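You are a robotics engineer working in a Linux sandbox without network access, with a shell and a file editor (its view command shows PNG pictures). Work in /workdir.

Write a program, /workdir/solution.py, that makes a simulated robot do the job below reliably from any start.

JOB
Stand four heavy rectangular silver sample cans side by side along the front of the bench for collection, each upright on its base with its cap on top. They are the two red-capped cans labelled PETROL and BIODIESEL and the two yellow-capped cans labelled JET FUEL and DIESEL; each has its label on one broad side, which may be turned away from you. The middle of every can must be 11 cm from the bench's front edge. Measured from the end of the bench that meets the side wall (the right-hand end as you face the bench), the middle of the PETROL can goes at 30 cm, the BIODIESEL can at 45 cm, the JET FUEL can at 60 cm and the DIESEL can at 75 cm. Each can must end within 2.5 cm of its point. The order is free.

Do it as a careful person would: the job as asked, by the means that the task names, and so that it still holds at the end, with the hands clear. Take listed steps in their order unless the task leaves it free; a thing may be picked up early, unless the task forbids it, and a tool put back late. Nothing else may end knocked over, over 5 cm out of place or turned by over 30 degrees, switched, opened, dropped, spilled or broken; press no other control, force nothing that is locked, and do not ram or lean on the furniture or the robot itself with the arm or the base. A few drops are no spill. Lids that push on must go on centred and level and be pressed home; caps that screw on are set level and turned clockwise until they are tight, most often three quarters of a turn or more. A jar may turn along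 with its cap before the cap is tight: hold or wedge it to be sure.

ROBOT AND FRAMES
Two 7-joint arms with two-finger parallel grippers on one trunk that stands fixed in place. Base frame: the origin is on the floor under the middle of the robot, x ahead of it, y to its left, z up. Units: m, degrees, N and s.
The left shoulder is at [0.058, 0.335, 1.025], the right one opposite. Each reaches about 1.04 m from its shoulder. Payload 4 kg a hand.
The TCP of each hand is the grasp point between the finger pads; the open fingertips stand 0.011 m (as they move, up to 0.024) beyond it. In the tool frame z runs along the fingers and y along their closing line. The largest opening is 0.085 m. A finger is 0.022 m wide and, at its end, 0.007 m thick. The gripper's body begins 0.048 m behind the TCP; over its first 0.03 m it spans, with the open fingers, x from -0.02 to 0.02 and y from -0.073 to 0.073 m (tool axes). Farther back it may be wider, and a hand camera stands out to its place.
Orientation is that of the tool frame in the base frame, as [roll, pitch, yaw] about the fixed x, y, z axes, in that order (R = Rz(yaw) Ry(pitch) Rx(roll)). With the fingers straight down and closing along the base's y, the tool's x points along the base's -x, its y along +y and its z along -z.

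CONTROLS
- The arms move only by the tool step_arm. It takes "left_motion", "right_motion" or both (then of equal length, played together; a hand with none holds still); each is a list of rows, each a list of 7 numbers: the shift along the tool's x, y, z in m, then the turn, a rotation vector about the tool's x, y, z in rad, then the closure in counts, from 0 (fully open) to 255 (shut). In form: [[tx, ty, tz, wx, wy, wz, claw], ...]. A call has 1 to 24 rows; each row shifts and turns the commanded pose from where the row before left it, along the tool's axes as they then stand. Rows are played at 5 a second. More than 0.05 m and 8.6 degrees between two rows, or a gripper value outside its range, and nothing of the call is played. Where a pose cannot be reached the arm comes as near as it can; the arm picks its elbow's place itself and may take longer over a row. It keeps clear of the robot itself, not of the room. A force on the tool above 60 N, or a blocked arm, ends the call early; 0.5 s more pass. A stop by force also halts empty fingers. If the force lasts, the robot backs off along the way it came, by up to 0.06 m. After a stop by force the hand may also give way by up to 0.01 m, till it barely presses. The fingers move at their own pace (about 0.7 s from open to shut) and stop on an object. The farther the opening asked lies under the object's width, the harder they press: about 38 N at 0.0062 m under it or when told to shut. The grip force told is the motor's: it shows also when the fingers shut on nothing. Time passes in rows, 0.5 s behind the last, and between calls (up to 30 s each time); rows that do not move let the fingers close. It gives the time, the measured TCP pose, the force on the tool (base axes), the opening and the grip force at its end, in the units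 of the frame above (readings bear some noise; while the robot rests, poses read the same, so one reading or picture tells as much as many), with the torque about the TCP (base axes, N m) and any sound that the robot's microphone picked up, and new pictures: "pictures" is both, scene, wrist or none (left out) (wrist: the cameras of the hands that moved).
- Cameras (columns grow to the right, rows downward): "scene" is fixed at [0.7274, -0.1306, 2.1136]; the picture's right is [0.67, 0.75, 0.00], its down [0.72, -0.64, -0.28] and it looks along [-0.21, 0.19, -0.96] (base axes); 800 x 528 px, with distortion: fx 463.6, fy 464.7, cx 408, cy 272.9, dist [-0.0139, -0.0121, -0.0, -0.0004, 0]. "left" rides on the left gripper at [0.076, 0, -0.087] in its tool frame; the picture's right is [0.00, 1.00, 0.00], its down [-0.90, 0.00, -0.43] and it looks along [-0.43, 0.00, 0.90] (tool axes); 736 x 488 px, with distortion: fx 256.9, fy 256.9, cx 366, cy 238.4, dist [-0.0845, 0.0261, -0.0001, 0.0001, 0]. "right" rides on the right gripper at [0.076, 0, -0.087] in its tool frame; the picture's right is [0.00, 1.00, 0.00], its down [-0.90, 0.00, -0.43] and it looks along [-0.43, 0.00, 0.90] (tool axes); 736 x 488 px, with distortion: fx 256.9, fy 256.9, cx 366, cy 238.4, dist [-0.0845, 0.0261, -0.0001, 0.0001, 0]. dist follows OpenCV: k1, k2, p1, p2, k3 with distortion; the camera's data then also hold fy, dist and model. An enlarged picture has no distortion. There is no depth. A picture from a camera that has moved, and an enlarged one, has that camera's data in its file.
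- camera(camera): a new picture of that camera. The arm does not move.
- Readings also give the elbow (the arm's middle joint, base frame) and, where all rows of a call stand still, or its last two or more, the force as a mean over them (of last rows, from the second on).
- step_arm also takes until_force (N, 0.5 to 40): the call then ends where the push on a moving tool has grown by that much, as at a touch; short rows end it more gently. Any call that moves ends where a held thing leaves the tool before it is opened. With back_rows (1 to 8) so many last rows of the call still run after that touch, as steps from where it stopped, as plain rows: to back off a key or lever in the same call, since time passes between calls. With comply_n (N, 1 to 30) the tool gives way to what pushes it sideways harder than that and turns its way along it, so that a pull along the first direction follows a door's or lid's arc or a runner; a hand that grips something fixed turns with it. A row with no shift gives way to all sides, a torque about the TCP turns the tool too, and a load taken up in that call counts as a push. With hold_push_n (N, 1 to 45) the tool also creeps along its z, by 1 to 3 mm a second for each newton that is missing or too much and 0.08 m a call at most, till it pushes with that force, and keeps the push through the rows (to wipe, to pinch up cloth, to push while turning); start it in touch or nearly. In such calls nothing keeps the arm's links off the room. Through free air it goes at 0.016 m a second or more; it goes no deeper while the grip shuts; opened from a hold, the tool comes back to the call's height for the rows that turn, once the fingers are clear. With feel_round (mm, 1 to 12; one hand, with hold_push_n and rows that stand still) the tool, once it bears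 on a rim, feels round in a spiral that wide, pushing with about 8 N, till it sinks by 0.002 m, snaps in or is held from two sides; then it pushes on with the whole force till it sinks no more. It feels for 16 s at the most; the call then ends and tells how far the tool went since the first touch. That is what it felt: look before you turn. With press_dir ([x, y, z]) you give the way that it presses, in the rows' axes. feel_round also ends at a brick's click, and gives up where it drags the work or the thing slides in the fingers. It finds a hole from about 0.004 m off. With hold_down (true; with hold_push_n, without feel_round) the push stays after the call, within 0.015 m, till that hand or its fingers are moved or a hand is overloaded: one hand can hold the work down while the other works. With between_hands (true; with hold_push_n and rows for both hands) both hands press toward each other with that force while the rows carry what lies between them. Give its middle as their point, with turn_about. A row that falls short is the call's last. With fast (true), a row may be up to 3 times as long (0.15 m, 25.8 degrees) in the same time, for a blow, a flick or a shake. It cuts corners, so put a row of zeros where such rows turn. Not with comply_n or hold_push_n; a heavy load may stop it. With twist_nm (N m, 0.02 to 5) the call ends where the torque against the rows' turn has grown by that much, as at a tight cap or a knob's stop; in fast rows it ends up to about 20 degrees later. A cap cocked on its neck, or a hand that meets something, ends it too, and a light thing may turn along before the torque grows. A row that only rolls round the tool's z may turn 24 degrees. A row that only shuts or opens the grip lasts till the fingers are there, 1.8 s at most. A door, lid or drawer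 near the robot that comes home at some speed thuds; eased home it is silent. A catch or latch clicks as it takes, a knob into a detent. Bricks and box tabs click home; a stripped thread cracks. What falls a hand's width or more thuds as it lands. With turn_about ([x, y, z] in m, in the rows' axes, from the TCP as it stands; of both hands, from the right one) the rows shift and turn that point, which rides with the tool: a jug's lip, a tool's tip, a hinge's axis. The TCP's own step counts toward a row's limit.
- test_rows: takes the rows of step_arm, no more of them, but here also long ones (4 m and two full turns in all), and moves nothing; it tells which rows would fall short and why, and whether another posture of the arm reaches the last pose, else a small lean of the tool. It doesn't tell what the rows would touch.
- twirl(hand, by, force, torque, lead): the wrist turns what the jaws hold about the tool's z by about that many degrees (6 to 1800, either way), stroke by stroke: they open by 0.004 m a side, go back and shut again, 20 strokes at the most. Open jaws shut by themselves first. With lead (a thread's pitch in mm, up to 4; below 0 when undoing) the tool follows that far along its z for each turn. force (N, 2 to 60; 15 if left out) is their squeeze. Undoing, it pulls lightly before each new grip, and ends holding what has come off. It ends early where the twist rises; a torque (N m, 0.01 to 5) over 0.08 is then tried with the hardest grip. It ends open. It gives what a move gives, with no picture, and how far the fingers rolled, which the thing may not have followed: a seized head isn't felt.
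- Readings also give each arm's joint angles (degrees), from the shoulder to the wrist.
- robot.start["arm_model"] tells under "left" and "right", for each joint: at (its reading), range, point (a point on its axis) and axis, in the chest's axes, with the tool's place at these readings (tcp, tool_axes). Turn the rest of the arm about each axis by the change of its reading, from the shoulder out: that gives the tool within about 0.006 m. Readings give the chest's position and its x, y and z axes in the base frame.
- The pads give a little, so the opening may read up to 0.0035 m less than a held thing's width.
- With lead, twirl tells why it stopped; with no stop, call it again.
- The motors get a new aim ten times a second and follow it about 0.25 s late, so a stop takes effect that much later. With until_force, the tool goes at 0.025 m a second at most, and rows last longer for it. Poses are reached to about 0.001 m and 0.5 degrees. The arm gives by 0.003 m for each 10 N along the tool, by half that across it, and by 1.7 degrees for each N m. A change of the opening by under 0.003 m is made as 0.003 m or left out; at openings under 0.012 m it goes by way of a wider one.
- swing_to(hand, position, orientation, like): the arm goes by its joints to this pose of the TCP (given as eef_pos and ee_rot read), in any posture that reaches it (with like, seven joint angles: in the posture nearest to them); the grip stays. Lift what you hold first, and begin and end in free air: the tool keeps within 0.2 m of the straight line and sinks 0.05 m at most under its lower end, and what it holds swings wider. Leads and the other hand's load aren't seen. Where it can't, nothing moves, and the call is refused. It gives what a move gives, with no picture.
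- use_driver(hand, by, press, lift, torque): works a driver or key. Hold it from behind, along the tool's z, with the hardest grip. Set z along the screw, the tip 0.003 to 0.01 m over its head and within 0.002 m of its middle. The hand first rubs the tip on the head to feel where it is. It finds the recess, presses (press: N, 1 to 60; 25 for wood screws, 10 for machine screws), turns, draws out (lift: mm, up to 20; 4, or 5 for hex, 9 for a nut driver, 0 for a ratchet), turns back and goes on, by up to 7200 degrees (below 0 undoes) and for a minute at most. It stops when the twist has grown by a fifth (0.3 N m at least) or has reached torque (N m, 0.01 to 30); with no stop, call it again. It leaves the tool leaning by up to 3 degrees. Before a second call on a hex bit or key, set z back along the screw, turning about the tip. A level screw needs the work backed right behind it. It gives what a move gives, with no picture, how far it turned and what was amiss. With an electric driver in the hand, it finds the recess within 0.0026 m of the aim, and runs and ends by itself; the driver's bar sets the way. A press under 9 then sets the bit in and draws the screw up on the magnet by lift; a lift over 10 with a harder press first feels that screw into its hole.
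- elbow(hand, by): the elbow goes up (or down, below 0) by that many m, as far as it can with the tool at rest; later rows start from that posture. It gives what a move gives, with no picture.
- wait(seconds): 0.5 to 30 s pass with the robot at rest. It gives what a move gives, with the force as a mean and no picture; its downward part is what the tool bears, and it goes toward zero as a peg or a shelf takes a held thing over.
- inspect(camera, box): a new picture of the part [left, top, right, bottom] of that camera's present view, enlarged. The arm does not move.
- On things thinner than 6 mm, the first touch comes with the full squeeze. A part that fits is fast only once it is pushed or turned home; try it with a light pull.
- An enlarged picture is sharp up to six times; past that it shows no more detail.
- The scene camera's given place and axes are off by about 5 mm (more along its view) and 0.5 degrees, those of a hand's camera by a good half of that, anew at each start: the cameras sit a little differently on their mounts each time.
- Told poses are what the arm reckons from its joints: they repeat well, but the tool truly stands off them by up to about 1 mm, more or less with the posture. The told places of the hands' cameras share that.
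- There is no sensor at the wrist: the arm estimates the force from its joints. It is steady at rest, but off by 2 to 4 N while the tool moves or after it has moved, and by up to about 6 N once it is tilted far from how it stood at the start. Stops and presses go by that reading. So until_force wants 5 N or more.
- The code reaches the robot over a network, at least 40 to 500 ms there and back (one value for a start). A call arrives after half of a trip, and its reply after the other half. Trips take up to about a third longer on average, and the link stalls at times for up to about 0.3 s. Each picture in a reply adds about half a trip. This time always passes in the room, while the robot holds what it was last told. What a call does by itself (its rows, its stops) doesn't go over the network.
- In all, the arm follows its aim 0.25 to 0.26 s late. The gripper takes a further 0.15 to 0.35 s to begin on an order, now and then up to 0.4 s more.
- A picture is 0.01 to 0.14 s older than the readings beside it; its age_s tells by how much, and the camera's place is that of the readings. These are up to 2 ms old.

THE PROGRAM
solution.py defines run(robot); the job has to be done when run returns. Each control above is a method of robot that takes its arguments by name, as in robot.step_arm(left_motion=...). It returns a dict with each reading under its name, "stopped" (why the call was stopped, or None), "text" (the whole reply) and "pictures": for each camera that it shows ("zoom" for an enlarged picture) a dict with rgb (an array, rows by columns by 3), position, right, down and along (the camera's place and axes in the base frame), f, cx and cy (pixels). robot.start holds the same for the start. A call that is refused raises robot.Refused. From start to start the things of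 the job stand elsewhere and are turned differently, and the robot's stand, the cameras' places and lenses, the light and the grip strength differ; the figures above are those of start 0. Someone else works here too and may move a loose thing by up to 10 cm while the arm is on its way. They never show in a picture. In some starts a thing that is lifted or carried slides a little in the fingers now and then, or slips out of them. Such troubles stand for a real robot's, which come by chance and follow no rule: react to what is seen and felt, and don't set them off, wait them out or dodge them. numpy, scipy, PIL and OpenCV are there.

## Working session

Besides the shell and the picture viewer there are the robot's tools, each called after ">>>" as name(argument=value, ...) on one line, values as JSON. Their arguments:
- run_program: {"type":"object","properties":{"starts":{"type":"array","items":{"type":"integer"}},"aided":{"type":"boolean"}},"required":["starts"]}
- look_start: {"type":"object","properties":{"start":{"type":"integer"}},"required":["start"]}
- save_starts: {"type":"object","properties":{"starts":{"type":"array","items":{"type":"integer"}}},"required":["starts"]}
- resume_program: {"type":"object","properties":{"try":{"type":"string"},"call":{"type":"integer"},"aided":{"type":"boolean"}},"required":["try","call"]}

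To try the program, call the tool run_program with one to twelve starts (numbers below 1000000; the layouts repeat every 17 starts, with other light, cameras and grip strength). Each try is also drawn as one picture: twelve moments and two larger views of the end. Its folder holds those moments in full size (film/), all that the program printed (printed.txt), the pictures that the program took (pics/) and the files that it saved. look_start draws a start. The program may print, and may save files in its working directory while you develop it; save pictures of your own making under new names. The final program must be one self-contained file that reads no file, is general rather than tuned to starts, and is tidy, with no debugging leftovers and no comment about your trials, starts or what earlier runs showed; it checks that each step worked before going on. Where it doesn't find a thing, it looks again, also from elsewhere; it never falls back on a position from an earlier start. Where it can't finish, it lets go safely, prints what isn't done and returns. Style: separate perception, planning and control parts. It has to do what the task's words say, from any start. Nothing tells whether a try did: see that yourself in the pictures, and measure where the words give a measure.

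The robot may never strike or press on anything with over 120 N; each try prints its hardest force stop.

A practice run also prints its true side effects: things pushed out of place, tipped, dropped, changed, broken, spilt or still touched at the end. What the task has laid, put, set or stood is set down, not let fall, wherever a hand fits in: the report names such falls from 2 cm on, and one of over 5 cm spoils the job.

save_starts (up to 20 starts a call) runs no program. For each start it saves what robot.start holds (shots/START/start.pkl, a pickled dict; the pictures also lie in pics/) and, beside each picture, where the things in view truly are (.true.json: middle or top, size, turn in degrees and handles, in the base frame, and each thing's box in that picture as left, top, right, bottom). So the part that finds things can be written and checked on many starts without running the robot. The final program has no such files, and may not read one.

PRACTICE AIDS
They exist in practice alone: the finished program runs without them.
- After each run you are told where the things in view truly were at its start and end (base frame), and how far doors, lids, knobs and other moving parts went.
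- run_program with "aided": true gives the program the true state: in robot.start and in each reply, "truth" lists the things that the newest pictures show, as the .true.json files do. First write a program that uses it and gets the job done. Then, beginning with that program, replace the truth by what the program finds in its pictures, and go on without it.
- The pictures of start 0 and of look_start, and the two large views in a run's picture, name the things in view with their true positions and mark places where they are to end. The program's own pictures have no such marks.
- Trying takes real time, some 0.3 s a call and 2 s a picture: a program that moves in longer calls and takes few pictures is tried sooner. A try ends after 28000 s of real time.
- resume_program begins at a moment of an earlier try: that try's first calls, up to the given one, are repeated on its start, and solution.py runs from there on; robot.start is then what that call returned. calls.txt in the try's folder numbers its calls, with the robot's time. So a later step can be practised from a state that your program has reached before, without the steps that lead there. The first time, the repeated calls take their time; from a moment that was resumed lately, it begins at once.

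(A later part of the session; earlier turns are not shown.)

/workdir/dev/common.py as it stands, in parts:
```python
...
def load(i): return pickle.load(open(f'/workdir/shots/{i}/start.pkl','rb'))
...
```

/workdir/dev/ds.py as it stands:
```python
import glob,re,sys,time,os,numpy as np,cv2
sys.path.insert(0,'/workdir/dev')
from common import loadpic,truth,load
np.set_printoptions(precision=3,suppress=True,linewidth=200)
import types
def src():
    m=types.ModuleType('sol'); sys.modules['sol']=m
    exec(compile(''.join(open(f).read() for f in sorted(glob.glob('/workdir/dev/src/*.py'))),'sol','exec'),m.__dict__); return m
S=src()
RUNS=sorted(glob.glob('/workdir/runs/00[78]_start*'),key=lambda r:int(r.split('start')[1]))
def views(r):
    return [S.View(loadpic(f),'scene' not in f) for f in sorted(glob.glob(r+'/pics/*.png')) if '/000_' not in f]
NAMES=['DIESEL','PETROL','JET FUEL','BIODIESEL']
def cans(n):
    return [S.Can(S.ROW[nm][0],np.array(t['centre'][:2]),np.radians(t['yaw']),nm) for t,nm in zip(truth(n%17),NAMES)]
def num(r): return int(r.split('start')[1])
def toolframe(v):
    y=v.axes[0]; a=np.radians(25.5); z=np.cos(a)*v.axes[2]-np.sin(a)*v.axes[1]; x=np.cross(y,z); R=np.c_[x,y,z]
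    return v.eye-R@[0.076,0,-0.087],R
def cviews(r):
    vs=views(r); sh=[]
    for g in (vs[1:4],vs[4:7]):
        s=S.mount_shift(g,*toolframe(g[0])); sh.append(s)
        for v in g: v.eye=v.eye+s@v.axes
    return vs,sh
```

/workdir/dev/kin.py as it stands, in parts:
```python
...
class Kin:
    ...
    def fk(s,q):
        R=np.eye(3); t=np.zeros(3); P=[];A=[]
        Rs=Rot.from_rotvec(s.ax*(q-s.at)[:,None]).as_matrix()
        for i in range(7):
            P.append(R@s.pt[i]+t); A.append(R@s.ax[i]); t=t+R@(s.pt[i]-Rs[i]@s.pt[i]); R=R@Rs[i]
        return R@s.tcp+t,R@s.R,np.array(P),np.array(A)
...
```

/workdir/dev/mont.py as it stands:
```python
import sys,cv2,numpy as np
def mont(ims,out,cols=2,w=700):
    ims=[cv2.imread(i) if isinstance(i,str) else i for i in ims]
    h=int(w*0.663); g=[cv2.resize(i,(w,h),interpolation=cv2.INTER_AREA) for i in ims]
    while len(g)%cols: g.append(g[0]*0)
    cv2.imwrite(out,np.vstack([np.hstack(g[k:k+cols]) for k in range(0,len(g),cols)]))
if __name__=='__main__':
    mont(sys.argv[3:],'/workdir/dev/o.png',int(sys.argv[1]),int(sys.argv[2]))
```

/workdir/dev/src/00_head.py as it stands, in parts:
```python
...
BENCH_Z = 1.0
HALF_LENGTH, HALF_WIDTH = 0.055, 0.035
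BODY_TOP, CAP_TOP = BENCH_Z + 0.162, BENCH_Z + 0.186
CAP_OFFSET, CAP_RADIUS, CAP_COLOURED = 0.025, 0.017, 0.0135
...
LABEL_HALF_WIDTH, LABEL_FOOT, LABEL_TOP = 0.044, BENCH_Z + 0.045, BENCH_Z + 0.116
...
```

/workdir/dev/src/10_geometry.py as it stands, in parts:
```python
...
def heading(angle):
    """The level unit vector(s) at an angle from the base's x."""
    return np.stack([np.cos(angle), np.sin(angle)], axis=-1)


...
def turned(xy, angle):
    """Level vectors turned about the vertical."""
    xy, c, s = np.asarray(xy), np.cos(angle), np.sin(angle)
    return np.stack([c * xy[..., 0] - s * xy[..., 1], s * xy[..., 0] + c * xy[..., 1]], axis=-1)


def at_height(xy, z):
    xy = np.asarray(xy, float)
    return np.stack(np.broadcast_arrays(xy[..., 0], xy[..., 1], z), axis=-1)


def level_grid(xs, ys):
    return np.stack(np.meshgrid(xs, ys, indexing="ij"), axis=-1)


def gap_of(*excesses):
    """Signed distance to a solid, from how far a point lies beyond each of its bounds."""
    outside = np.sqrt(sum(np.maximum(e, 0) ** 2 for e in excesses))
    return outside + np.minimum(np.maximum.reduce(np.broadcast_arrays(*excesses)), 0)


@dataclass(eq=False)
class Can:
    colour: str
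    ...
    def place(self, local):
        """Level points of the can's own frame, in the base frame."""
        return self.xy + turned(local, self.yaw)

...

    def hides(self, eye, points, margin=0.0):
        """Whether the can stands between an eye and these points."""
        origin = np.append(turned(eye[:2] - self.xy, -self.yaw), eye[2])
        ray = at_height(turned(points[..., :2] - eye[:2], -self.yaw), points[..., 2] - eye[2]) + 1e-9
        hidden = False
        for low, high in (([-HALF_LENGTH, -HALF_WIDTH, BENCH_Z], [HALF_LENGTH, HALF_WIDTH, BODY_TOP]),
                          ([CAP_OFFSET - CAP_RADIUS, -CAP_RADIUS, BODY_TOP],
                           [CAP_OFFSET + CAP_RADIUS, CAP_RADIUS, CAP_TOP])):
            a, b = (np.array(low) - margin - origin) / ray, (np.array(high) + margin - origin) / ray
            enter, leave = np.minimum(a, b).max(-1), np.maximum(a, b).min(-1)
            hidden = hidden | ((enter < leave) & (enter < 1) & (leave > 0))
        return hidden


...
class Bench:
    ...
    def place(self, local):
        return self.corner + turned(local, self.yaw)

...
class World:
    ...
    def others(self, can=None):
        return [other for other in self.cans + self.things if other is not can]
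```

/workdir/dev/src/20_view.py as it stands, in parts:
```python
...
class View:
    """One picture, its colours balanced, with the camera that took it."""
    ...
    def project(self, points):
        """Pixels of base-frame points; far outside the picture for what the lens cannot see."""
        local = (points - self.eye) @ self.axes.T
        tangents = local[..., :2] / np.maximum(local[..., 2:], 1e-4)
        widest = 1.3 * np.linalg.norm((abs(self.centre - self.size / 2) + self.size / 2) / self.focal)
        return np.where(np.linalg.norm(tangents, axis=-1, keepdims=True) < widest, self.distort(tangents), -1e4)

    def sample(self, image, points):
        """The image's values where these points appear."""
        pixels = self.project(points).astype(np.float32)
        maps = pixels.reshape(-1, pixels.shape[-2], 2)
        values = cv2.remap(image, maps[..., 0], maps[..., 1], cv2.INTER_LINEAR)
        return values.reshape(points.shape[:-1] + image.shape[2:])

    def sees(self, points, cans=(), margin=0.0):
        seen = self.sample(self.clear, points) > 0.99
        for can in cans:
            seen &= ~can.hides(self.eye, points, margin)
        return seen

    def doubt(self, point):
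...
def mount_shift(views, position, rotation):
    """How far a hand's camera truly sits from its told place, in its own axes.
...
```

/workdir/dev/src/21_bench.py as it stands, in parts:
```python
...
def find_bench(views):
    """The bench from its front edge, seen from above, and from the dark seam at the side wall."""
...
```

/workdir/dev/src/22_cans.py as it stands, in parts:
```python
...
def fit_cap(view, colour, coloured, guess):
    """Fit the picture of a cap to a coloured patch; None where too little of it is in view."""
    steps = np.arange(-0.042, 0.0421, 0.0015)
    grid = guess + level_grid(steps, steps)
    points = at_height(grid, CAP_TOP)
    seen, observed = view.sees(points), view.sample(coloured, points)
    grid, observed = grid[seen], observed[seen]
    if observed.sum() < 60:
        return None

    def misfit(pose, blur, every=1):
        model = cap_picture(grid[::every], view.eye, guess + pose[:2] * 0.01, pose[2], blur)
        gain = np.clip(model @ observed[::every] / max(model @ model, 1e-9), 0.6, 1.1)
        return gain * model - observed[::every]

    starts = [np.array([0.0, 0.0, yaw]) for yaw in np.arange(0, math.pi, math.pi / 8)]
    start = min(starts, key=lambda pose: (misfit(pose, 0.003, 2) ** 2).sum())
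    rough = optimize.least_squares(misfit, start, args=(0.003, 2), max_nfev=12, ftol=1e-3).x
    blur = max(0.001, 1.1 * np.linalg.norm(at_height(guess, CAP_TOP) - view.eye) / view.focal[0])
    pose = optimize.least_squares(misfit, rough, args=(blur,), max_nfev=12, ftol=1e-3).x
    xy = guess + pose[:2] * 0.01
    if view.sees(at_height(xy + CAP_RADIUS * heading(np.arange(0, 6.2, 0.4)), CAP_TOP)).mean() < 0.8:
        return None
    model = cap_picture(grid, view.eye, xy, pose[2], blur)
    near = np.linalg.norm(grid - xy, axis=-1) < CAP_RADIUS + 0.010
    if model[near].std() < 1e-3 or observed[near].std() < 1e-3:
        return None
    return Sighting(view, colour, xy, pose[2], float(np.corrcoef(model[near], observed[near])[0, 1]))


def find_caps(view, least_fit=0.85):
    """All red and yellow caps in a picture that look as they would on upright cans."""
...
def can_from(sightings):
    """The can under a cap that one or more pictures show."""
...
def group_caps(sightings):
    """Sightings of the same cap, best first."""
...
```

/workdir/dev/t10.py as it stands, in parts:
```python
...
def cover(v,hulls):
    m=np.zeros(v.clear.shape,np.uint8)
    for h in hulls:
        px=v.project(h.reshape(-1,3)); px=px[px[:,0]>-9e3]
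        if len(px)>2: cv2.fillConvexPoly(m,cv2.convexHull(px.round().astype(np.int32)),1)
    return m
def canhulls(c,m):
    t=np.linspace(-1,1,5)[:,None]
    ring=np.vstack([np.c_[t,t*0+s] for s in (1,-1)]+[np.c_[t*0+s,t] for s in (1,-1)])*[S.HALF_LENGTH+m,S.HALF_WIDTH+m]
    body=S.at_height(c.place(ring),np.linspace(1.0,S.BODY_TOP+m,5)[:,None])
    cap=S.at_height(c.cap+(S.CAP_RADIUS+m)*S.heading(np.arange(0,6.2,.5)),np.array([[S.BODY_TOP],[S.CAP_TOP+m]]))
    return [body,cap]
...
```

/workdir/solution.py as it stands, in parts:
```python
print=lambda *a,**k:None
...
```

View /workdir/dev/o.png

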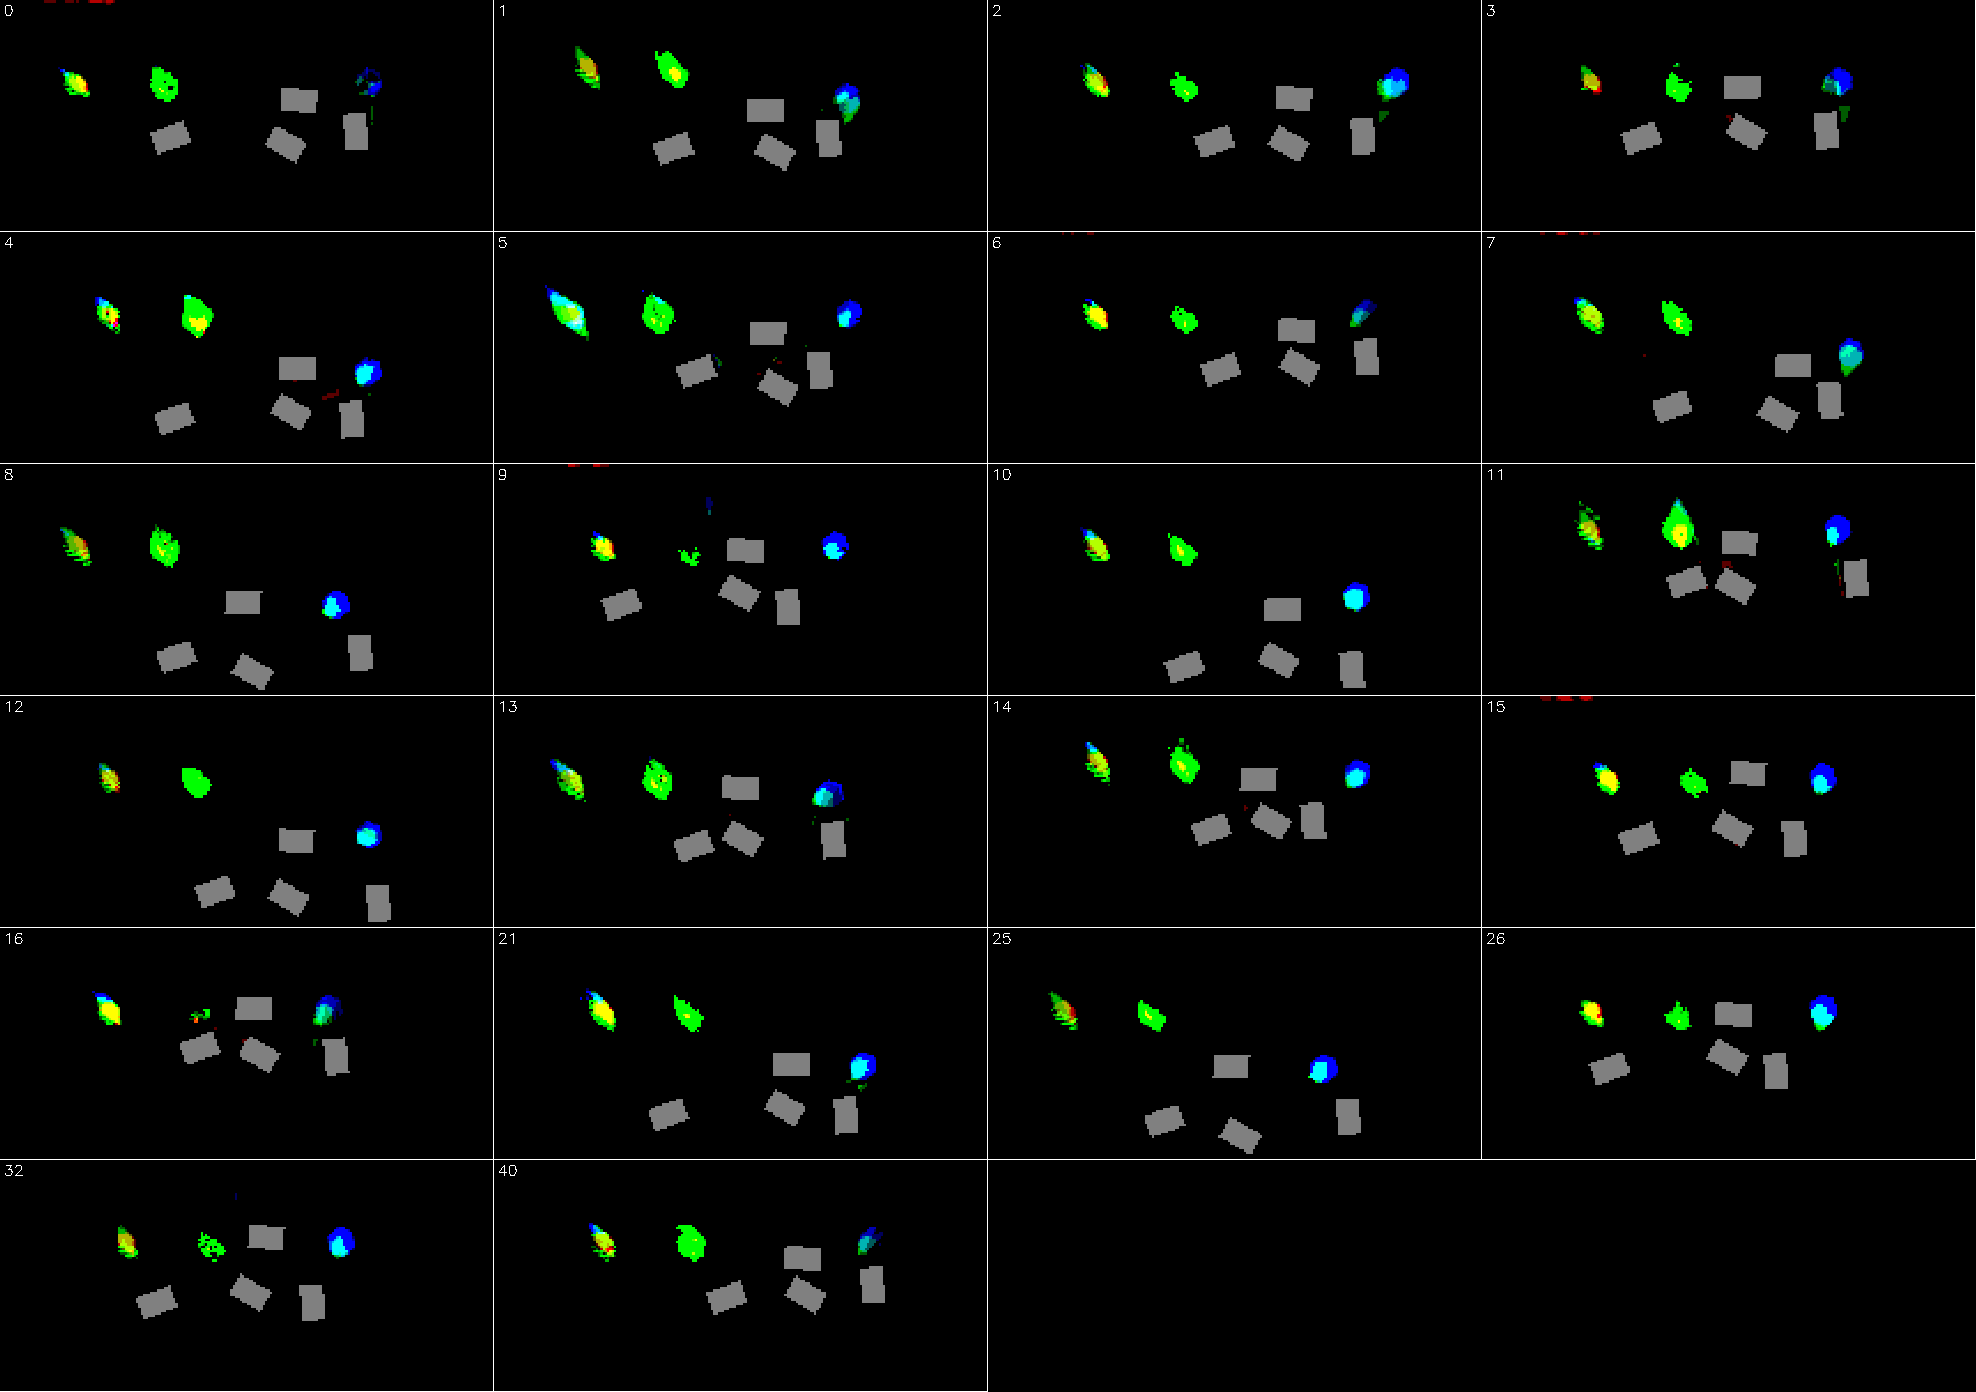

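```bash
cd /workdir/dev; cat > t11.py <<'EOF'
from ds import *
exec(open('t10.py').read().split('xs,ys,zs')[0].split('from scipy import ndimage')[1])
G=S.at_height(S.level_grid(np.arange(0.52,1.05,0.005),np.arange(-0.45,0.7,0.005)),1.0)
for r in RUNS:
    vs,_=cviews(r); cs=cans(num(r)); out=[]
    for v in vs:
        rgb=cv2.GaussianBlur(v.rgb,(0,0),1.0); hi,lo=rgb.max(2),rgb.min(2); sat=(hi-lo)/(hi+0.12*v.level)
        strong=cv2.dilate(((sat>0.3)|(hi<0.3*v.level)).astype(np.uint8),np.ones((41,41),np.uint8))
        use=v.clear*(1-cover(v,[h for c in cs for h in canhulls(c,0.02)]))*(1-strong)
        ok=v.sample(use.astype(np.float32),G)>.99
        s=v.sample(sat,G)[ok]; b=v.sample(hi/v.level,G)[ok]
        out.append('%.2f/%.2f'%(np.percentile(s,99.7),np.percentile(b,0.5)))
    print(num(r),*out)
from kin import Kin
for side in('left','right'):
    k=Kin(load(0),side); p,R,P,A=k.fk(np.radians([0,-10,0,65,0,95,0])); print(p,R,P,A,np.degrees(k.lim).T,sep='\n')
EOF
python3 t11.py
```

```text
0 0.12/0.51 0.19/0.36 0.12/0.44 0.16/0.36 0.22/0.38 0.17/0.47 0.05/0.64
1 0.05/0.53 0.07/0.67 0.13/0.42 0.15/0.40 0.09/0.45 0.13/0.41 0.09/0.45
2 0.04/0.67 0.06/0.62 0.13/0.45 0.16/0.45 0.21/0.41 0.12/0.47 0.03/0.66
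3 0.06/0.56 0.07/0.69 0.06/0.64 0.14/0.63 0.23/0.37 0.13/0.42 0.18/0.49
4 0.11/0.74 0.10/0.73 0.10/0.69 0.15/0.81 0.14/0.63 0.24/0.70 0.19/0.52
5 0.17/0.59 0.13/0.70 0.13/0.62 0.12/0.69 0.22/0.41 0.16/0.67 0.11/0.56
6 0.06/0.61 0.05/0.63 0.13/0.46 0.17/0.47 0.21/0.41 0.13/0.47 0.02/0.69
7 0.06/0.56 0.14/0.34 0.13/0.45 0.16/0.43 0.23/0.39 0.14/0.45 0.02/0.64
8 0.05/0.58 0.14/0.56 0.14/0.64 0.17/0.63 0.22/0.41 0.14/0.67 0.09/0.54
9 0.05/0.53 0.06/0.72 0.12/0.43 0.20/0.45 0.22/0.42 0.12/0.43 0.06/0.69
10 0.06/0.62 0.13/0.34 0.14/0.48 0.19/0.49 0.19/0.41 0.15/0.50 0.10/0.51
11 0.12/0.54 0.09/0.70 0.10/0.71 0.08/0.72 0.09/0.54 0.13/0.71 0.13/0.54
12 0.06/0.50 0.15/0.36 0.13/0.49 0.18/0.56 0.20/0.43 0.13/0.53 0.08/0.52
13 0.09/0.61 0.10/0.78 0.16/0.58 0.18/0.68 0.22/0.42 0.18/0.61 0.05/0.59
14 0.06/0.55 0.06/0.82 0.12/0.47 0.17/0.48 0.10/0.46 0.15/0.47 0.03/0.67
15 0.09/0.57 0.06/0.67 0.09/0.53 0.16/0.43 0.20/0.44 0.06/0.67 0.06/0.63
16 0.05/0.61 0.06/0.64 0.06/0.66 0.05/0.73 0.08/0.52 0.18/0.50 0.06/0.60
21 0.10/0.49 0.12/0.35 0.13/0.52 0.19/0.48 0.21/0.40 0.13/0.50 0.03/0.65
25 0.07/0.74 0.13/0.43 0.13/0.52 0.14/0.54 0.18/0.43 0.13/0.51 0.08/0.55
26 0.05/0.57 0.06/0.74 0.11/0.52 0.14/0.51 0.23/0.37 0.11/0.53 0.05/0.66
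32 0.06/0.57 0.10/0.44 0.07/0.55 0.11/0.55 0.20/0.45 0.05/0.67 0.06/0.60
40 0.08/0.58 0.19/0.38 0.16/0.53 0.19/0.51 0.21/0.36 0.17/0.55 0.04/0.64
[0.399 0.329 1.351]
[[ 0.866 -0.     0.5  ]
 [-0.    -1.    -0.   ]
 [ 0.5   -0.    -0.866]]
[[ 0.06   0.33   0.896]
 [ 0.06   0.335  1.025]
 [ 0.024  0.342  1.232]
 [-0.013  0.335  1.439]
 [ 0.158  0.329  1.559]
 [ 0.244  0.329  1.619]
 [ 0.328  0.329  1.474]]
[[ 0.     0.    -1.   ]
 [ 0.     1.     0.   ]
 [-0.174  0.     0.985]
 [ 0.     1.    -0.   ]
 [ 0.819 -0.     0.574]
 [ 0.     1.    -0.   ]
 [ 0.5   -0.    -0.866]]
[[-175. -126. -175.    2. -175. -117. -175.]
 [ 175.  126.  175.  145.  175.  117.  175.]]
[ 0.399 -0.329  1.351]
[[ 0.866 -0.     0.5  ]
 [ 0.    -1.    -0.   ]
 [ 0.5    0.    -0.866]]
[[ 0.06  -0.33   0.896]
 [ 0.06  -0.335  1.025]
 [ 0.023 -0.342  1.232]
 [-0.013 -0.335  1.439]
 [ 0.158 -0.329  1.559]
 [ 0.244 -0.329  1.619]
 [ 0.328 -0.329  1.474]]
[[ 0.     0.     1.   ]
 [ 0.     1.     0.   ]
 [ 0.174 -0.    -0.985]
 [ 0.     1.    -0.   ]
 [-0.819  0.    -0.574]
 [ 0.     1.    -0.   ]
 [-0.5    0.     0.866]]
[[-175. -126. -175.    2. -175. -117. -175.]
 [ 175.  126.  175.  145.  175.  117.  175.]]
```

```bash
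cd /workdir/dev; python3 - <<'EOF'
p='src/10_geometry.py'; s=open(p).read()
a=s.index('    def hides(self, eye, points, margin=0.0):'); b=s.index('@dataclass\nclass Bench')
s=s[:a]+'''    def rim(self, margin=0.0):
        """Points round the can's footprint, in its own frame."""
        corners = np.array([[1, 1], [-1, 1], [-1, -1], [1, -1], [1, 1]]) * [HALF_LENGTH + margin, HALF_WIDTH + margin]
        return np.vstack([np.linspace(a, b, 7, endpoint=False) for a, b in zip(corners, corners[1:])])

    def hulls(self, margin):
        """Clouds of points whose convex hulls enclose the can."""
        return [prism(self.place(self.rim(margin)), BENCH_Z, BODY_TOP + margin),
                prism(circle(self.cap, CAP_RADIUS + margin), BODY_TOP, CAP_TOP + margin)]

    def hides(self, eye, points):
        """Whether the can's body stands between an eye and these points."""
        origin = np.append(turned(eye[:2] - self.xy, -self.yaw), eye[2])
        ray = at_height(turned(points[..., :2] - eye[:2], -self.yaw), points[..., 2] - eye[2]) + 1e-9
        a = (np.array([-HALF_LENGTH, -HALF_WIDTH, BENCH_Z]) - origin) / ray
        b = (np.array([HALF_LENGTH, HALF_WIDTH, BODY_TOP]) - origin) / ray
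        enter, leave = np.minimum(a, b).max(-1), np.maximum(a, b).min(-1)
        return (enter < leave) & (enter < 1) & (leave > 0)


@dataclass(eq=False)
class Thing:
    """Anything else that stands on the bench, as an upright cylinder round it."""
    xy: np.ndarray

    def gap(self, points):
        return gap_of(np.linalg.norm(points[..., :2] - self.xy, axis=-1) - THING_RADIUS, points[..., 2] - THING_TOP)

    def hulls(self, margin):
        return [prism(circle(self.xy, THING_RADIUS + margin), BENCH_Z, THING_TOP + margin)]


'''+s[b:]
s=s.replace('''def gap_of(*excesses):''','''def circle(xy, radius):
    return xy + radius * heading(np.linspace(0, 2 * math.pi, 16, endpoint=False))


def prism(outline, foot, top):
    return at_height(outline, np.linspace(foot, top, 6)[:, None]).reshape(-1, 3)


def gap_of(*excesses):''')
open(p,'w').write(s)

p='src/00_head.py'; s=open(p).read()
s=s.replace('''
UP = ''','''
# Room that is left for any other thing on the bench.
THING_RADIUS, THING_TOP = 0.048, BENCH_Z + 0.27

UP = ''')
open(p,'w').write(s)

p='src/20_view.py'; s=open(p).read()
s=s.replace('''    def sees(self, points, cans=(), margin=0.0):
        seen = self.sample(self.clear, points) > 0.99
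        for can in cans:
            seen &= ~can.hides(self.eye, points, margin)
        return seen
''','''    def sees(self, points):
        return self.sample(self.clear, points) > 0.99

    def beside(self, hulls):
        """1 for the pixels that show neither the gripper nor any of these convex hulls."""
        mask = self.clear.copy()
        for hull in hulls:
            pixels = self.project(hull)
            pixels = pixels[pixels[:, 0] > -1e4].round().astype(np.int32)
            if len(pixels) > 2:
                cv2.fillConvexPoly(mask, cv2.convexHull(pixels), 0.0)
        return mask
''')
open(p,'w').write(s)
p='src/22_cans.py'; s=open(p).read()
s=s.replace("at_height(xy + CAP_RADIUS * heading(np.arange(0, 6.2, 0.4)), CAP_TOP)","at_height(circle(xy, CAP_RADIUS), CAP_TOP)")
open(p,'w').write(s)
EOF
cat > src/23_things.py <<'EOF'


def tint_of(view):
    """Each pixel's saturation, and its brightness as a share of the picture's usual one."""
    rgb = cv2.GaussianBlur(view.rgb, (0, 0), 1.0)
    high, low = rgb.max(2), rgb.min(2)
    return (high - low) / (high + 0.12 * view.level), high / view.level


def widened(mask, pixels):
    return cv2.dilate(mask.astype(np.uint8), np.ones((pixels, pixels), np.uint8)) > 0


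def thing_votes(view):
    """1 where a picture shows coloured or dark glass or plastic, -1 where it shows plain background."""
    saturation, brightness = tint_of(view)
    marked = ((saturation > 0.16) | (brightness < 0.33)) & widened(saturation > 0.28, 61)
    marked = ~widened(~widened(marked, 7), 7)
    return (marked * 1.0 - ~widened(marked, 5)).astype(np.float32)


def find_things(views, cans):
    """The other things on the bench: where the pictures agree that there is something coloured."""
    grid = level_grid(np.arange(0.42, 1.08, 0.007), np.arange(-0.65, 0.85, 0.007))
    points = at_height(grid, np.arange(BENCH_Z + 0.008, THING_TOP, 0.015)[:, None, None])
    pictures = [thing_votes(view) for view in views]
    things, alive = [], True
    for _ in range(8):
        hulls = [hull for known in cans + things for hull in known.hulls(0.01)]
        votes = np.array([view.sample(picture * view.beside(hulls), points) for view, picture in zip(views, pictures)])
        support = (votes > 0.5).sum(0) - 1
        alive = alive & (support > 3 * (votes < -0.5).sum(0))
        footprint = (alive * support).max(0).astype(np.float32)
        mass = cv2.GaussianBlur(footprint, (0, 0), 3.5)
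        if mass.max() < 0.2:
            break
        centre = grid[np.unravel_index(mass.argmax(), mass.shape)]
        near = np.linalg.norm(grid - centre, axis=-1) < 1.2 * THING_RADIUS
        things.append(Thing(np.average(grid[near], axis=0, weights=footprint[near] ** 0.5)))
    return things


def stray_colour(view, world):
    """The area of bench in front of which a picture shows strong colour that belongs to nothing known."""
    step = 0.004
    grid = level_grid(np.arange(0.01, 0.60, step), np.arange(0.02, 1.30, step))
    hulls = [hull for known in world.others() for hull in known.hulls(0.015)]
    stray = (tint_of(view)[0] > 0.35) * view.beside(hulls)
    return float(view.sample(stray, at_height(world.bench.place(grid), BENCH_Z)).sum()) * step ** 2
EOF
cat > t10.py <<'EOF'
from ds import *
for r in RUNS:
    vs,_=cviews(r); cs=cans(num(r))
    caps=S.find_caps(vs[0]); d=[min((c.cap-s.xy for c in cs),key=np.linalg.norm) for s in caps]
    vs[0].eye[:2]+=np.mean(d,0)
    t0=time.time(); th=S.find_things(vs,cs); t=time.time()-t0
    w=S.World(S.find_bench(vs),cs,th)
    print(num(r),num(r)%17,'%.1fs'%t,*[x.xy for x in sorted(th,key=lambda x:x.xy[1])],np.array([S.stray_colour(v,w)*1e4 for v in vs]).round(1))
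EOF
python3 t10.py
```

```text
0 0 1.8s [ 0.869 -0.277] [0.869 0.359] [0.869 0.622] [0. 0. 0. 0. 0. 0. 0.]
1 1 1.8s [ 0.825 -0.224] [0.918 0.309] [0.91  0.566] [0. 0. 0. 0. 0. 0. 0.]
2 2 1.9s [ 0.869 -0.384] [0.87  0.255] [0.87  0.522] [0. 0. 0. 0. 0. 0. 0.]
3 3 1.9s [ 0.876 -0.234] [0.856 0.259] [0.878 0.52 ] [0. 0. 0. 0. 0. 0. 0.]
4 4 1.7s [ 0.698 -0.267] [0.867 0.254] [0.875 0.524] [0. 0. 0. 0. 0. 0. 0.]
5 5 1.6s [ 0.874 -0.229] [0.87  0.353] [0.88  0.625] [0. 0. 0. 0. 0. 0. 0.]
6 6 1.6s [ 0.879 -0.284] [0.869 0.255] [0.867 0.523] [0. 0. 0. 0. 0. 0. 0.]
7 7 1.3s [ 0.755 -0.27 ] [0.864 0.259] [0.868 0.523] [0. 0. 0. 0. 0. 0. 0.]
8 8 1.3s [ 0.697 -0.169] [0.865 0.353] [0.869 0.617] [0. 0. 0. 0. 0. 0. 0.]
9 9 1.3s [ 0.877 -0.185] [0.847 0.256] [0.865 0.519] [0. 0. 0. 0. 0. 0. 0.]
10 10 1.4s [ 0.722 -0.269] [0.859 0.261] [0.87  0.522] [0. 0. 0. 0. 0. 0. 0.]
11 11 1.3s [ 0.924 -0.229] [0.921 0.255] [0.919 0.523] [0. 0. 0. 0. 0. 0. 0.]
12 12 1.3s [ 0.701 -0.271] [0.863 0.255] [0.871 0.519] [0. 0. 0. 0. 0. 0. 0.]
13 13 1.3s [ 0.827 -0.163] [0.863 0.354] [0.862 0.618] [0. 0. 0. 0. 0. 0. 0.]
14 14 1.3s [ 0.886 -0.271] [0.913 0.255] [0.917 0.516] [0. 0. 0. 0. 0. 0. 0.]
15 15 1.3s [ 0.874 -0.185] [0.875 0.203] [0.87  0.472] [0. 0. 0. 0. 0. 0. 0.]
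16 16 1.3s [ 0.874 -0.14 ] [0.864 0.24 ] [0.875 0.522] [0. 0. 0. 0. 0. 0. 0.]
21 4 1.3s [ 0.704 -0.27 ] [0.858 0.26 ] [0.867 0.522] [0. 0. 0. 0. 0. 0. 0.]
25 8 1.3s [ 0.696 -0.168] [0.854 0.358] [0.865 0.618] [0. 0. 0. 0. 0. 0. 0.]
26 9 1.3s [ 0.872 -0.186] [0.844 0.258] [0.864 0.516] [0. 0. 0. 0. 0. 0. 0.]
32 15 1.3s [ 0.875 -0.186] [0.873 0.207] [0.866 0.466] [0. 0. 0. 0. 0. 0. 0.]
40 6 1.3s [ 0.88  -0.285] [0.873 0.254] [0.869 0.517] [0. 0. 0. 0. 0. 0. 0.]
```

```bash
cd /workdir/dev; cat > src/30_arm.py <<'EOF'


# ---------------------------------------------------------------------------
# Planning
# ---------------------------------------------------------------------------

SIDES = ("left", "right")

# The open hand up to the wrist, as balls [x, y, z, radius] in the tool's frame.
HAND = np.array([[x, side * y, z, radius] for side in (1, -1) for x, y, z, radius in (
    (0.007, 0.046, 0.007, 0.004), (-0.007, 0.046, 0.007, 0.004), (0.005, 0.050, -0.012, 0.007),
    (-0.005, 0.050, -0.012, 0.007), (0, 0.048, -0.030, 0.016), (0, 0.053, -0.048, 0.022),
    (0, 0.053, -0.070, 0.022), (0, 0.020, -0.068, 0.022))]
    + [[0, 0, z, 0.046] for z in (-0.10, -0.135, -0.17, -0.215, -0.26)]
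    + [[0, 0, -0.31, 0.055], [0.08, 0, -0.10, 0.035], [0.055, 0, -0.17, 0.04]])
LINK_RADIUS = 0.055


@dataclass
class Pose:
    position: np.ndarray
    rotation: np.ndarray

    def shifted(self, offset):
        return Pose(self.position + offset, self.rotation)

    def step_to(self, other):
        """The shift and the turn that lead to another pose, in this one's axes."""
        return (self.rotation.T @ (other.position - self.position),
                Rotation.from_matrix(self.rotation.T @ other.rotation).as_rotvec())

    def near(self, other, distance, degrees):
        shift, turn = self.step_to(other)
        return np.linalg.norm(shift) < distance and np.linalg.norm(turn) < math.radians(degrees)


def hand_axes(azimuth, tilt):
    """The tool's axes with the fingers leaning from straight down towards an azimuth, the camera on top."""
    level = np.append(heading(azimuth), 0.0)
    x, z = math.cos(tilt) * level + math.sin(tilt) * UP, math.sin(tilt) * level - math.cos(tilt) * UP
    return np.column_stack([x, np.cross(z, x), z])


def hand_pose(x, y, z, azimuth_degrees, tilt_degrees):
    return Pose(np.array([x, y, z]), hand_axes(math.radians(azimuth_degrees), math.radians(tilt_degrees)))


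def in_steps(poses, length, degrees):
    """Short steps along the straight lines from the first pose through the others."""
    steps = []
    for a, b in zip(poses, poses[1:]):
        shift, turn = a.step_to(b)
        count = max(1, math.ceil(max(np.linalg.norm(shift) / length, np.linalg.norm(turn) / math.radians(degrees))))
        steps += [Pose(a.position + a.rotation @ shift * share, a.rotation @ Rotation.from_rotvec(turn * share).as_matrix())
                  for share in np.arange(1, count + 1) / count]
    return steps


# Where the hands wait, and where they look from. All of it lies well above the things on the bench.
HOME = {"left": hand_pose(0.40, 0.33, 1.37, 0, 45), "right": hand_pose(0.40, -0.33, 1.37, 0, 45)}
HOME_JOINTS = [0, -15, 0, 65, 0, 85, 0]
LOOKOUTS = [{"left": hand_pose(0.52, 0.27, 1.34, 0, 28), "right": hand_pose(0.52, -0.27, 1.34, 0, 28)},
            {"left": hand_pose(0.47, 0.52, 1.39, -10, 52), "right": hand_pose(0.47, 0.02, 1.39, 15, 52)},
            {"left": hand_pose(0.47, 0.12, 1.39, -15, 52), "right": hand_pose(0.47, -0.32, 1.39, 0, 52)}]
SPARE_LOOKOUTS = [{"left": hand_pose(0.64, 0.48, 1.35, 5, 48), "right": hand_pose(0.60, -0.05, 1.36, 15, 46)},
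                  {"left": hand_pose(0.63, 0.14, 1.36, -15, 48), "right": hand_pose(0.66, -0.32, 1.35, 0, 48)},
                  {"left": hand_pose(0.42, 0.16, 1.38, -15, 32), "right": hand_pose(0.42, -0.18, 1.38, 15, 32)}]
FREE_HEIGHT = THING_TOP + 0.06


def ramp(value, easy, limit):
    """A cost that grows from 0 at an easy value to 1 at a limit, and is infinite beyond that."""
    share = np.maximum((value - easy) / (limit - easy), 0)
    return np.where(share > 1, np.inf, share ** 2)


class ArmModel:
    """One arm's joints, to foresee how it will follow a way."""

    def __init__(self, start, side):
        model = start["arm_model"][side]
        chest, origin = np.array(start["chest axes"]), np.array(start["chest position"])
        self.side = side
        self.zero, self.limits = np.radians(model["at"]), np.radians(model["range"]).T
        self.points = np.array(model["point"]) @ chest + origin
        self.axes = np.array(model["axis"]) @ chest
        self.axes /= np.linalg.norm(self.axes, axis=1, keepdims=True)
        self.tool = Pose(np.array(model["tcp"]) @ chest + origin, (np.array(model["tool_axes"]) @ chest).T)
        self.shoulder = self.points[1]
        self.lengths = np.linalg.norm(np.diff([*self.points[1::2], self.tool.position], axis=0), axis=1)
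        self.home = self.solve(np.radians(HOME_JOINTS), HOME[side], rounds=50)

    def chain(self, joints):
        """The tool's pose, and a point and the direction of each joint's axis."""
        rotation, shift, points, axes = np.eye(3), np.zeros(3), [], []
        turns = Rotation.from_rotvec(self.axes * (joints - self.zero)[:, None]).as_matrix()
        for point, axis, turn in zip(self.points, self.axes, turns):
            points.append(rotation @ point + shift)
            axes.append(rotation @ axis)
            shift, rotation = shift + rotation @ (point - turn @ point), rotation @ turn
        return Pose(rotation @ self.tool.position + shift, rotation @ self.tool.rotation), np.array(points), np.array(axes)

    def solve(self, joints, pose, rounds=8):
        """The nearest joint angles that reach a pose, or None."""
        for _ in range(rounds):
            tool, points, axes = self.chain(joints)
            shift, turn = tool.step_to(pose)
            error = np.concatenate([tool.rotation @ shift, 0.3 * tool.rotation @ turn])
            if np.linalg.norm(error) < 0.0005:
                return joints
            jacobian = np.vstack([np.cross(axes, tool.position - points).T, 0.3 * axes.T])
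            change = jacobian.T @ np.linalg.solve(jacobian @ jacobian.T + 1e-4 * np.eye(6), error)
            joints = np.clip(joints + change, *self.limits)
        return None

    def postures(self, poses):
        """The joint angles on the way from home through these poses; None if the arm would fall short or whirl."""
        postures = [self.home]
        for pose in in_steps([HOME[self.side], *poses], 0.02, 4):
            joints = self.solve(postures[-1], pose)
            if joints is None or abs(joints - postures[-1]).max() > math.radians(15):
                return None
            postures.append(joints)
        return postures

    def balls(self, joints):
        """The hand, and the links of the arm, as balls in the base frame."""
        tool, points, _ = self.chain(joints)
        hand = np.column_stack([tool.position + HAND[:, :3] @ tool.rotation.T, HAND[:, 3]])
        links = np.vstack([np.linspace(points[1], points[3], 7), np.linspace(points[3], points[5], 6)])
        return hand, np.column_stack([links, np.full(len(links), LINK_RADIUS)])

    def strain(self, tcp, fingers):
        """How awkward it is to hold the TCP at these places, the fingers pointing one way and the elbow up."""
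        upper, fore, hand = self.lengths
        offset = tcp - hand * fingers - self.shoulder
        reach, level = np.linalg.norm(offset, axis=-1), np.linalg.norm(offset[..., :2], axis=-1) + 1e-9
        pitch = np.arctan2(offset[..., 2], level) - np.arccos(np.clip(
            (fore ** 2 + reach ** 2 - upper ** 2) / (2 * fore * reach), -1, 1))
        bend = np.degrees(np.arccos(np.clip(
            np.cos(pitch) * (offset[..., :2] @ fingers[:2]) / level + np.sin(pitch) * fingers[2], -1, 1)))
        return (ramp(reach, upper + fore - 0.05, upper + fore - 0.012) + ramp(reach, 0.44, 0.33)
                + ramp(bend, 98, 114) + ramp(bend, 38, 12))
EOF
cat > t12.py <<'EOF'
from ds import *
st=load(0)
for side in S.SIDES:
    m=S.ArmModel(st,side); print(side,np.degrees(m.home).round(1),m.lengths)
    seq=[l[side] for l in S.LOOKOUTS+S.SPARE_LOOKOUTS]+[S.HOME[side]]
    for k in range(len(seq)):
        t0=time.time(); q=m.postures(seq[:k+1])
        print(k, None if q is None else (np.degrees(q[-1]).round(0), m.chain(q[-1])[1][3], 'miny %.3f'%min(np.vstack(m.balls(j))[:,1].min() for j in q),'%.2f'%(time.time()-t0)))
    q=m.postures(seq[:3]+seq[-1:]); print(np.degrees(q[-1]).round(0))
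EOF
python3 t12.py
```

```text
left [ -0.1 -20.    0.2  77.6  -0.2  77.5   0.3] [0.421 0.314 0.31 ]
0 (array([  4.,   8.,  -9.,  49.,   7.,  96., -10.]), array([0.119, 0.332, 1.441]), 'miny 0.217', '0.01')
1 (array([-29.,  -0.,  25.,  65., -45.,  87.,  55.]), array([0.058, 0.336, 1.445]), 'miny 0.217', '0.03')
2 (array([-24., -11., -45.,  70.,  -1.,  66.,  -9.]), array([-0.019,  0.303,  1.437]), 'miny 0.073', '0.05')
3 (array([-34.,  12., -19.,  56.,  -5.,  65.,  12.]), array([0.13 , 0.384, 1.436]), 'miny 0.073', '0.07')
4 (array([  1.,  14., -30.,  53.,  17.,  68., -12.]), array([0.157, 0.335, 1.434]), 'miny 0.073', '0.08')
5 (array([ -0.,  -0., -32.,  51.,   9.,  98., -13.]), array([0.056, 0.336, 1.445]), 'miny 0.073', '0.09')
6 (array([-11., -20.,  -4.,  77.,  -6.,  78.,   5.]), array([-0.083,  0.308,  1.42 ]), 'miny 0.073', '0.10')
[-22. -20.  -8.  77. -12.  79.  10.]
right [ -0.1 -20.    0.2  77.5  -0.2  77.5   0.3] [0.421 0.314 0.31 ]
0 (array([  4.,   8.,  -9.,  49.,   7.,  96., -10.]), array([ 0.119, -0.332,  1.441]), 'miny -0.383', '0.01')
1 (array([ 38.,   9., -28.,  56.,  41.,  78., -43.]), array([ 0.112, -0.297,  1.441]), 'miny -0.383', '0.03')
2 (array([ 19., -16.,   8.,  77.,  10.,  67.,  -9.]), array([-0.046, -0.371,  1.43 ]), 'miny -0.383', '0.04')
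3 (array([ 30.,  16.,  -7.,  46.,  17.,  74., -19.]), array([ 0.163, -0.276,  1.429]), 'miny -0.383', '0.06')
4 (array([ 3., 11.,  2., 57.,  0., 64., -1.]), array([ 0.139, -0.332,  1.438]), 'miny -0.383', '0.07')
5 (array([ 16.,  -2., -10.,  53.,   6.,  97.,  -9.]), array([ 0.047, -0.339,  1.445]), 'miny -0.383', '0.09')
6 (array([  8., -20.,   4.,  78.,   5.,  78.,  -4.]), array([-0.083, -0.357,  1.42 ]), 'miny -0.383', '0.10')
[ 18. -21.   7.  78.  10.  78.  -8.]
```

```bash
cd /workdir/dev; cat > src/40_control.py <<'EOF'


# ---------------------------------------------------------------------------
# Control
# ---------------------------------------------------------------------------

OPEN, SHUT = 0, 255
MOST_ROWS = 24


class Trouble(Exception):
    """A step did not go as planned."""


class Arms:
    """The robot's two arms and its cameras."""

    def __init__(self, robot):
        self.robot, self.state = robot, robot.start
        self.models = {side: ArmModel(robot.start, side) for side in SIDES}
        self.claw = dict.fromkeys(SIDES, OPEN)
        self.mounts = {camera: np.zeros(3) for camera in (*SIDES, "scene")}

    def reading(self, side, name):
        return np.array(self.state[f"{side}_{name}"], float)

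    def pose(self, side):
        rotation = Rotation.from_euler("xyz", self.reading(side, "ee_rot"), degrees=True)
        return Pose(self.reading(side, "eef_pos"), rotation.as_matrix())

    def joints(self, side):
        return np.radians(self.reading(side, "joint angles"))

    def call(self, control, **arguments):
        try:
            return getattr(self.robot, control)(**arguments)
        except self.robot.Refused as refusal:
            raise Trouble(f"{control} was refused: {refusal}") from refusal

    def rows(self, side, steps):
        return [[*map(float, np.concatenate(a.step_to(b))), self.claw[side]]
                for a, b in zip([self.pose(side), *steps], steps)]

    def play(self, ways, length=0.04, degrees=7, pictures="none", **options):
        """Lead hands through their poses. Returns why the robot stopped early, or None."""
        steps = {side: in_steps([self.pose(side), *way], length, degrees) for side, way in ways.items()}
        count = max(map(len, steps.values()))
        steps = {side: way + way[-1:] * (count - len(way)) for side, way in steps.items()}
        for first in range(0, count, MOST_ROWS):
            parts = {side: way[first:first + MOST_ROWS] for side, way in steps.items()}
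            motions = {f"{side}_motion": self.rows(side, part) for side, part in parts.items()}
            shown = pictures if first + MOST_ROWS >= count else "none"
            self.state = self.call("step_arm", **motions, pictures=shown, **options)
            if self.state["stopped"]:
                return self.state["stopped"]
            if not all(self.pose(side).near(part[-1], 0.008, 2.5) for side, part in parts.items()):
                return "a hand fell short of its way"
        return None

    def go(self, ways, **options):
        """As play, where nothing should be in the way."""
        stopped = self.play(ways, **options)
        if stopped:
            raise Trouble(stopped)

    def grip(self, side, claw):
        """Open or shut the fingers; gives their opening."""
        self.claw[side] = claw
        self.state = self.call("step_arm", **{f"{side}_motion": [[0, 0, 0, 0, 0, 0, claw]]})
        return float(self.reading(side, "grip_width"))

    def force_at_rest(self, side):
        self.state = self.call("wait", seconds=0.5)
        return self.reading(side, "contact_force")

    def swing_home(self):
        """Bring each arm to its home pose and posture by its joints, from free air."""
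        for side, model in self.models.items():
            if abs(self.joints(side) - model.home).max() > math.radians(5):
                self.state = self.call(
                    "swing_to", hand=side, position=HOME[side].position.tolist(), like=np.degrees(model.home).tolist(),
                    orientation=Rotation.from_matrix(HOME[side].rotation).as_euler("xyz", degrees=True).tolist())
                if not self.pose(side).near(HOME[side], 0.02, 5):
                    raise Trouble(f"the {side} arm did not get home")

    def view(self, camera, picture):
        """A picture as a View; in the scene camera's, the arms are masked."""
        view = View(picture, camera in SIDES, self.mounts[camera])
        if camera == "scene":
            balls = np.vstack([part for side in SIDES for part in self.models[side].balls(self.joints(side))])
            view.clear = view.beside([ball[:3] + (ball[3] + 0.015) * circle(0, 1) @ view.axes[:2] for ball in balls])
        return view

    def views(self):
        """The pictures of the last move, by camera."""
        return {camera: self.view(camera, picture) for camera, picture in self.state["pictures"].items()}

    def scene(self):
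        return self.view("scene", self.call("camera", camera="scene")["pictures"]["scene"])

    def enlarged(self, camera, box):
        return self.view(camera, self.call("inspect", camera=camera, box=box)["pictures"]["zoom"])
EOF
cat > src/24_labels.py <<'EOF'


def on_label(can, across, heights):
    """A grid of points on the can's label, in rows from the top, as one who faces it reads it."""
    local = np.stack([across, np.full(len(across), -HALF_WIDTH)], axis=-1)
    return at_height(can.place(local)[None], np.asarray(heights)[:, None])


def legibility(view, can, world):
    """Pixels for each millimetre of the can's name in this view, the lesser way; 0 if it is hidden."""
    points = on_label(can, np.linspace(-0.032, 0.032, 9), NAME_HEIGHT + np.array([0.005, -0.005]))
    facing = (view.eye[:2] - can.xy) @ heading(can.yaw - math.pi / 2) > HALF_WIDTH
    things = view.beside([hull for thing in world.things for hull in thing.hulls(0.0)])
    hidden = any(other.hides(view.eye, points).any() for other in world.cans if other is not can)
    in_front = any(np.linalg.norm(thing.xy - view.eye[:2]) < np.linalg.norm(can.xy - view.eye[:2]) for thing in world.things)
    if not facing or hidden or view.sample(things if in_front else view.clear, points).min() < 0.99:
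        return 0.0
    pixels = view.project(points)
    slopes = np.array([(pixels[0, 5] - pixels[0, 3]) / 16, (pixels[0, 4] - pixels[1, 4]) / 10])
    return float(np.linalg.svd(slopes, compute_uv=False)[-1])


def label_box(view, can):
    """The part of the view to enlarge for the can's label."""
    pixels = view.project(on_label(can, np.linspace(-0.055, 0.055, 5), [LABEL_TOP + 0.015, LABEL_FOOT + 0.01])).reshape(-1, 2)
    low, high = np.clip([pixels.min(0), pixels.max(0)], 0, view.size)
    size = view.size * min(max(1 / 6, *((high - low) / view.size)), 1.0)
    corner = np.clip((low + high - size) / 2, 0, view.size - size)
    return [int(edge) for edge in (*corner, *(corner + size))]
EOF
sed -i 's/^LABEL_HALF_WIDTH, LABEL_FOOT, LABEL_TOP = .*/LABEL_FOOT, NAME_HEIGHT, LABEL_TOP = BENCH_Z + 0.045, BENCH_Z + 0.097, BENCH_Z + 0.116/' src/00_head.py
cat > exp_labels.py <<'EOF'


def run(robot):
    import pickle
    log=open('log.txt','w')
    A=Arms(robot); A.swing_home(); print('home',A.state['clock'],file=log)
    truth=robot.start['truth']
    scene=A.scene(); rec={'views':[('scene',-1,A.state['pictures'].get('scene') if 0 else None)],'zooms':[]}
    views=[]; 
    for k,st in enumerate(LOOKOUTS):
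        A.go({s:[p] for s,p in st.items()},pictures='wrist'); views.append(A.views())
        print(k,A.state['clock'],[np.degrees(A.joints(s)).round(0) for s in SIDES],file=log)
    for s in SIDES:
        p=A.pose(s); A.mounts[s]=mount_shift([v[s] for v in views[::-1]],p.position,p.rotation)
        for v in views: v[s].eye=v[s].eye+A.mounts[s]@v[s].axes
    allv=[v for vs in views for v in vs.values()]
    cans=[can_from(g) for g in group_caps([c for v in allv for c in find_caps(v)])]
    world=World(find_bench(allv+[scene]),cans,find_things(allv,cans))
    print(world,file=log)
    for k in (2,1,0):
        A.go({s:[p] for s,p in LOOKOUTS[k].items()})
        for s in SIDES:
            for c in cans:
                q=legibility(views[k][s],c,world)
                if q>0.08:
                    z=A.enlarged(s,label_box(views[k][s],c))
                    flat=z.sample(z.rgb,on_label(c,np.arange(-0.06,0.06,0.0004),np.arange(1.135,1.04,-0.0004)))
                    rec['zooms'].append(dict(k=k,side=s,q=q,xy=c.xy,yaw=c.yaw,colour=c.colour,flat=np.clip(flat,0,255).astype(np.uint8)))
    A.go({s:[p] for s,p in HOME.items()}); t=A.state['clock']; A.swing_home(); print('swing',t,A.state['clock'],[np.degrees(A.joints(s)).round(0) for s in SIDES],file=log)
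    for c in cans:
        q=legibility(scene,c,world)
        if q>0.05:
            z=A.enlarged('scene',label_box(scene,c))
            flat=z.sample(z.rgb,on_label(c,np.arange(-0.06,0.06,0.0004),np.arange(1.135,1.04,-0.0004)))
            rec['zooms'].append(dict(k=-1,side='scene',q=q,xy=c.xy,yaw=c.yaw,colour=c.colour,flat=np.clip(flat,0,255).astype(np.uint8)))
    pickle.dump(rec,open('rec.pkl','wb')); log.close(); print(len(cans),len(world.things),len(rec['zooms']))
EOF
cat src/*.py exp_labels.py > ../solution.py; python3 -c "import ast;ast.parse(open('../solution.py').read())"
```

```text
(no output)
```

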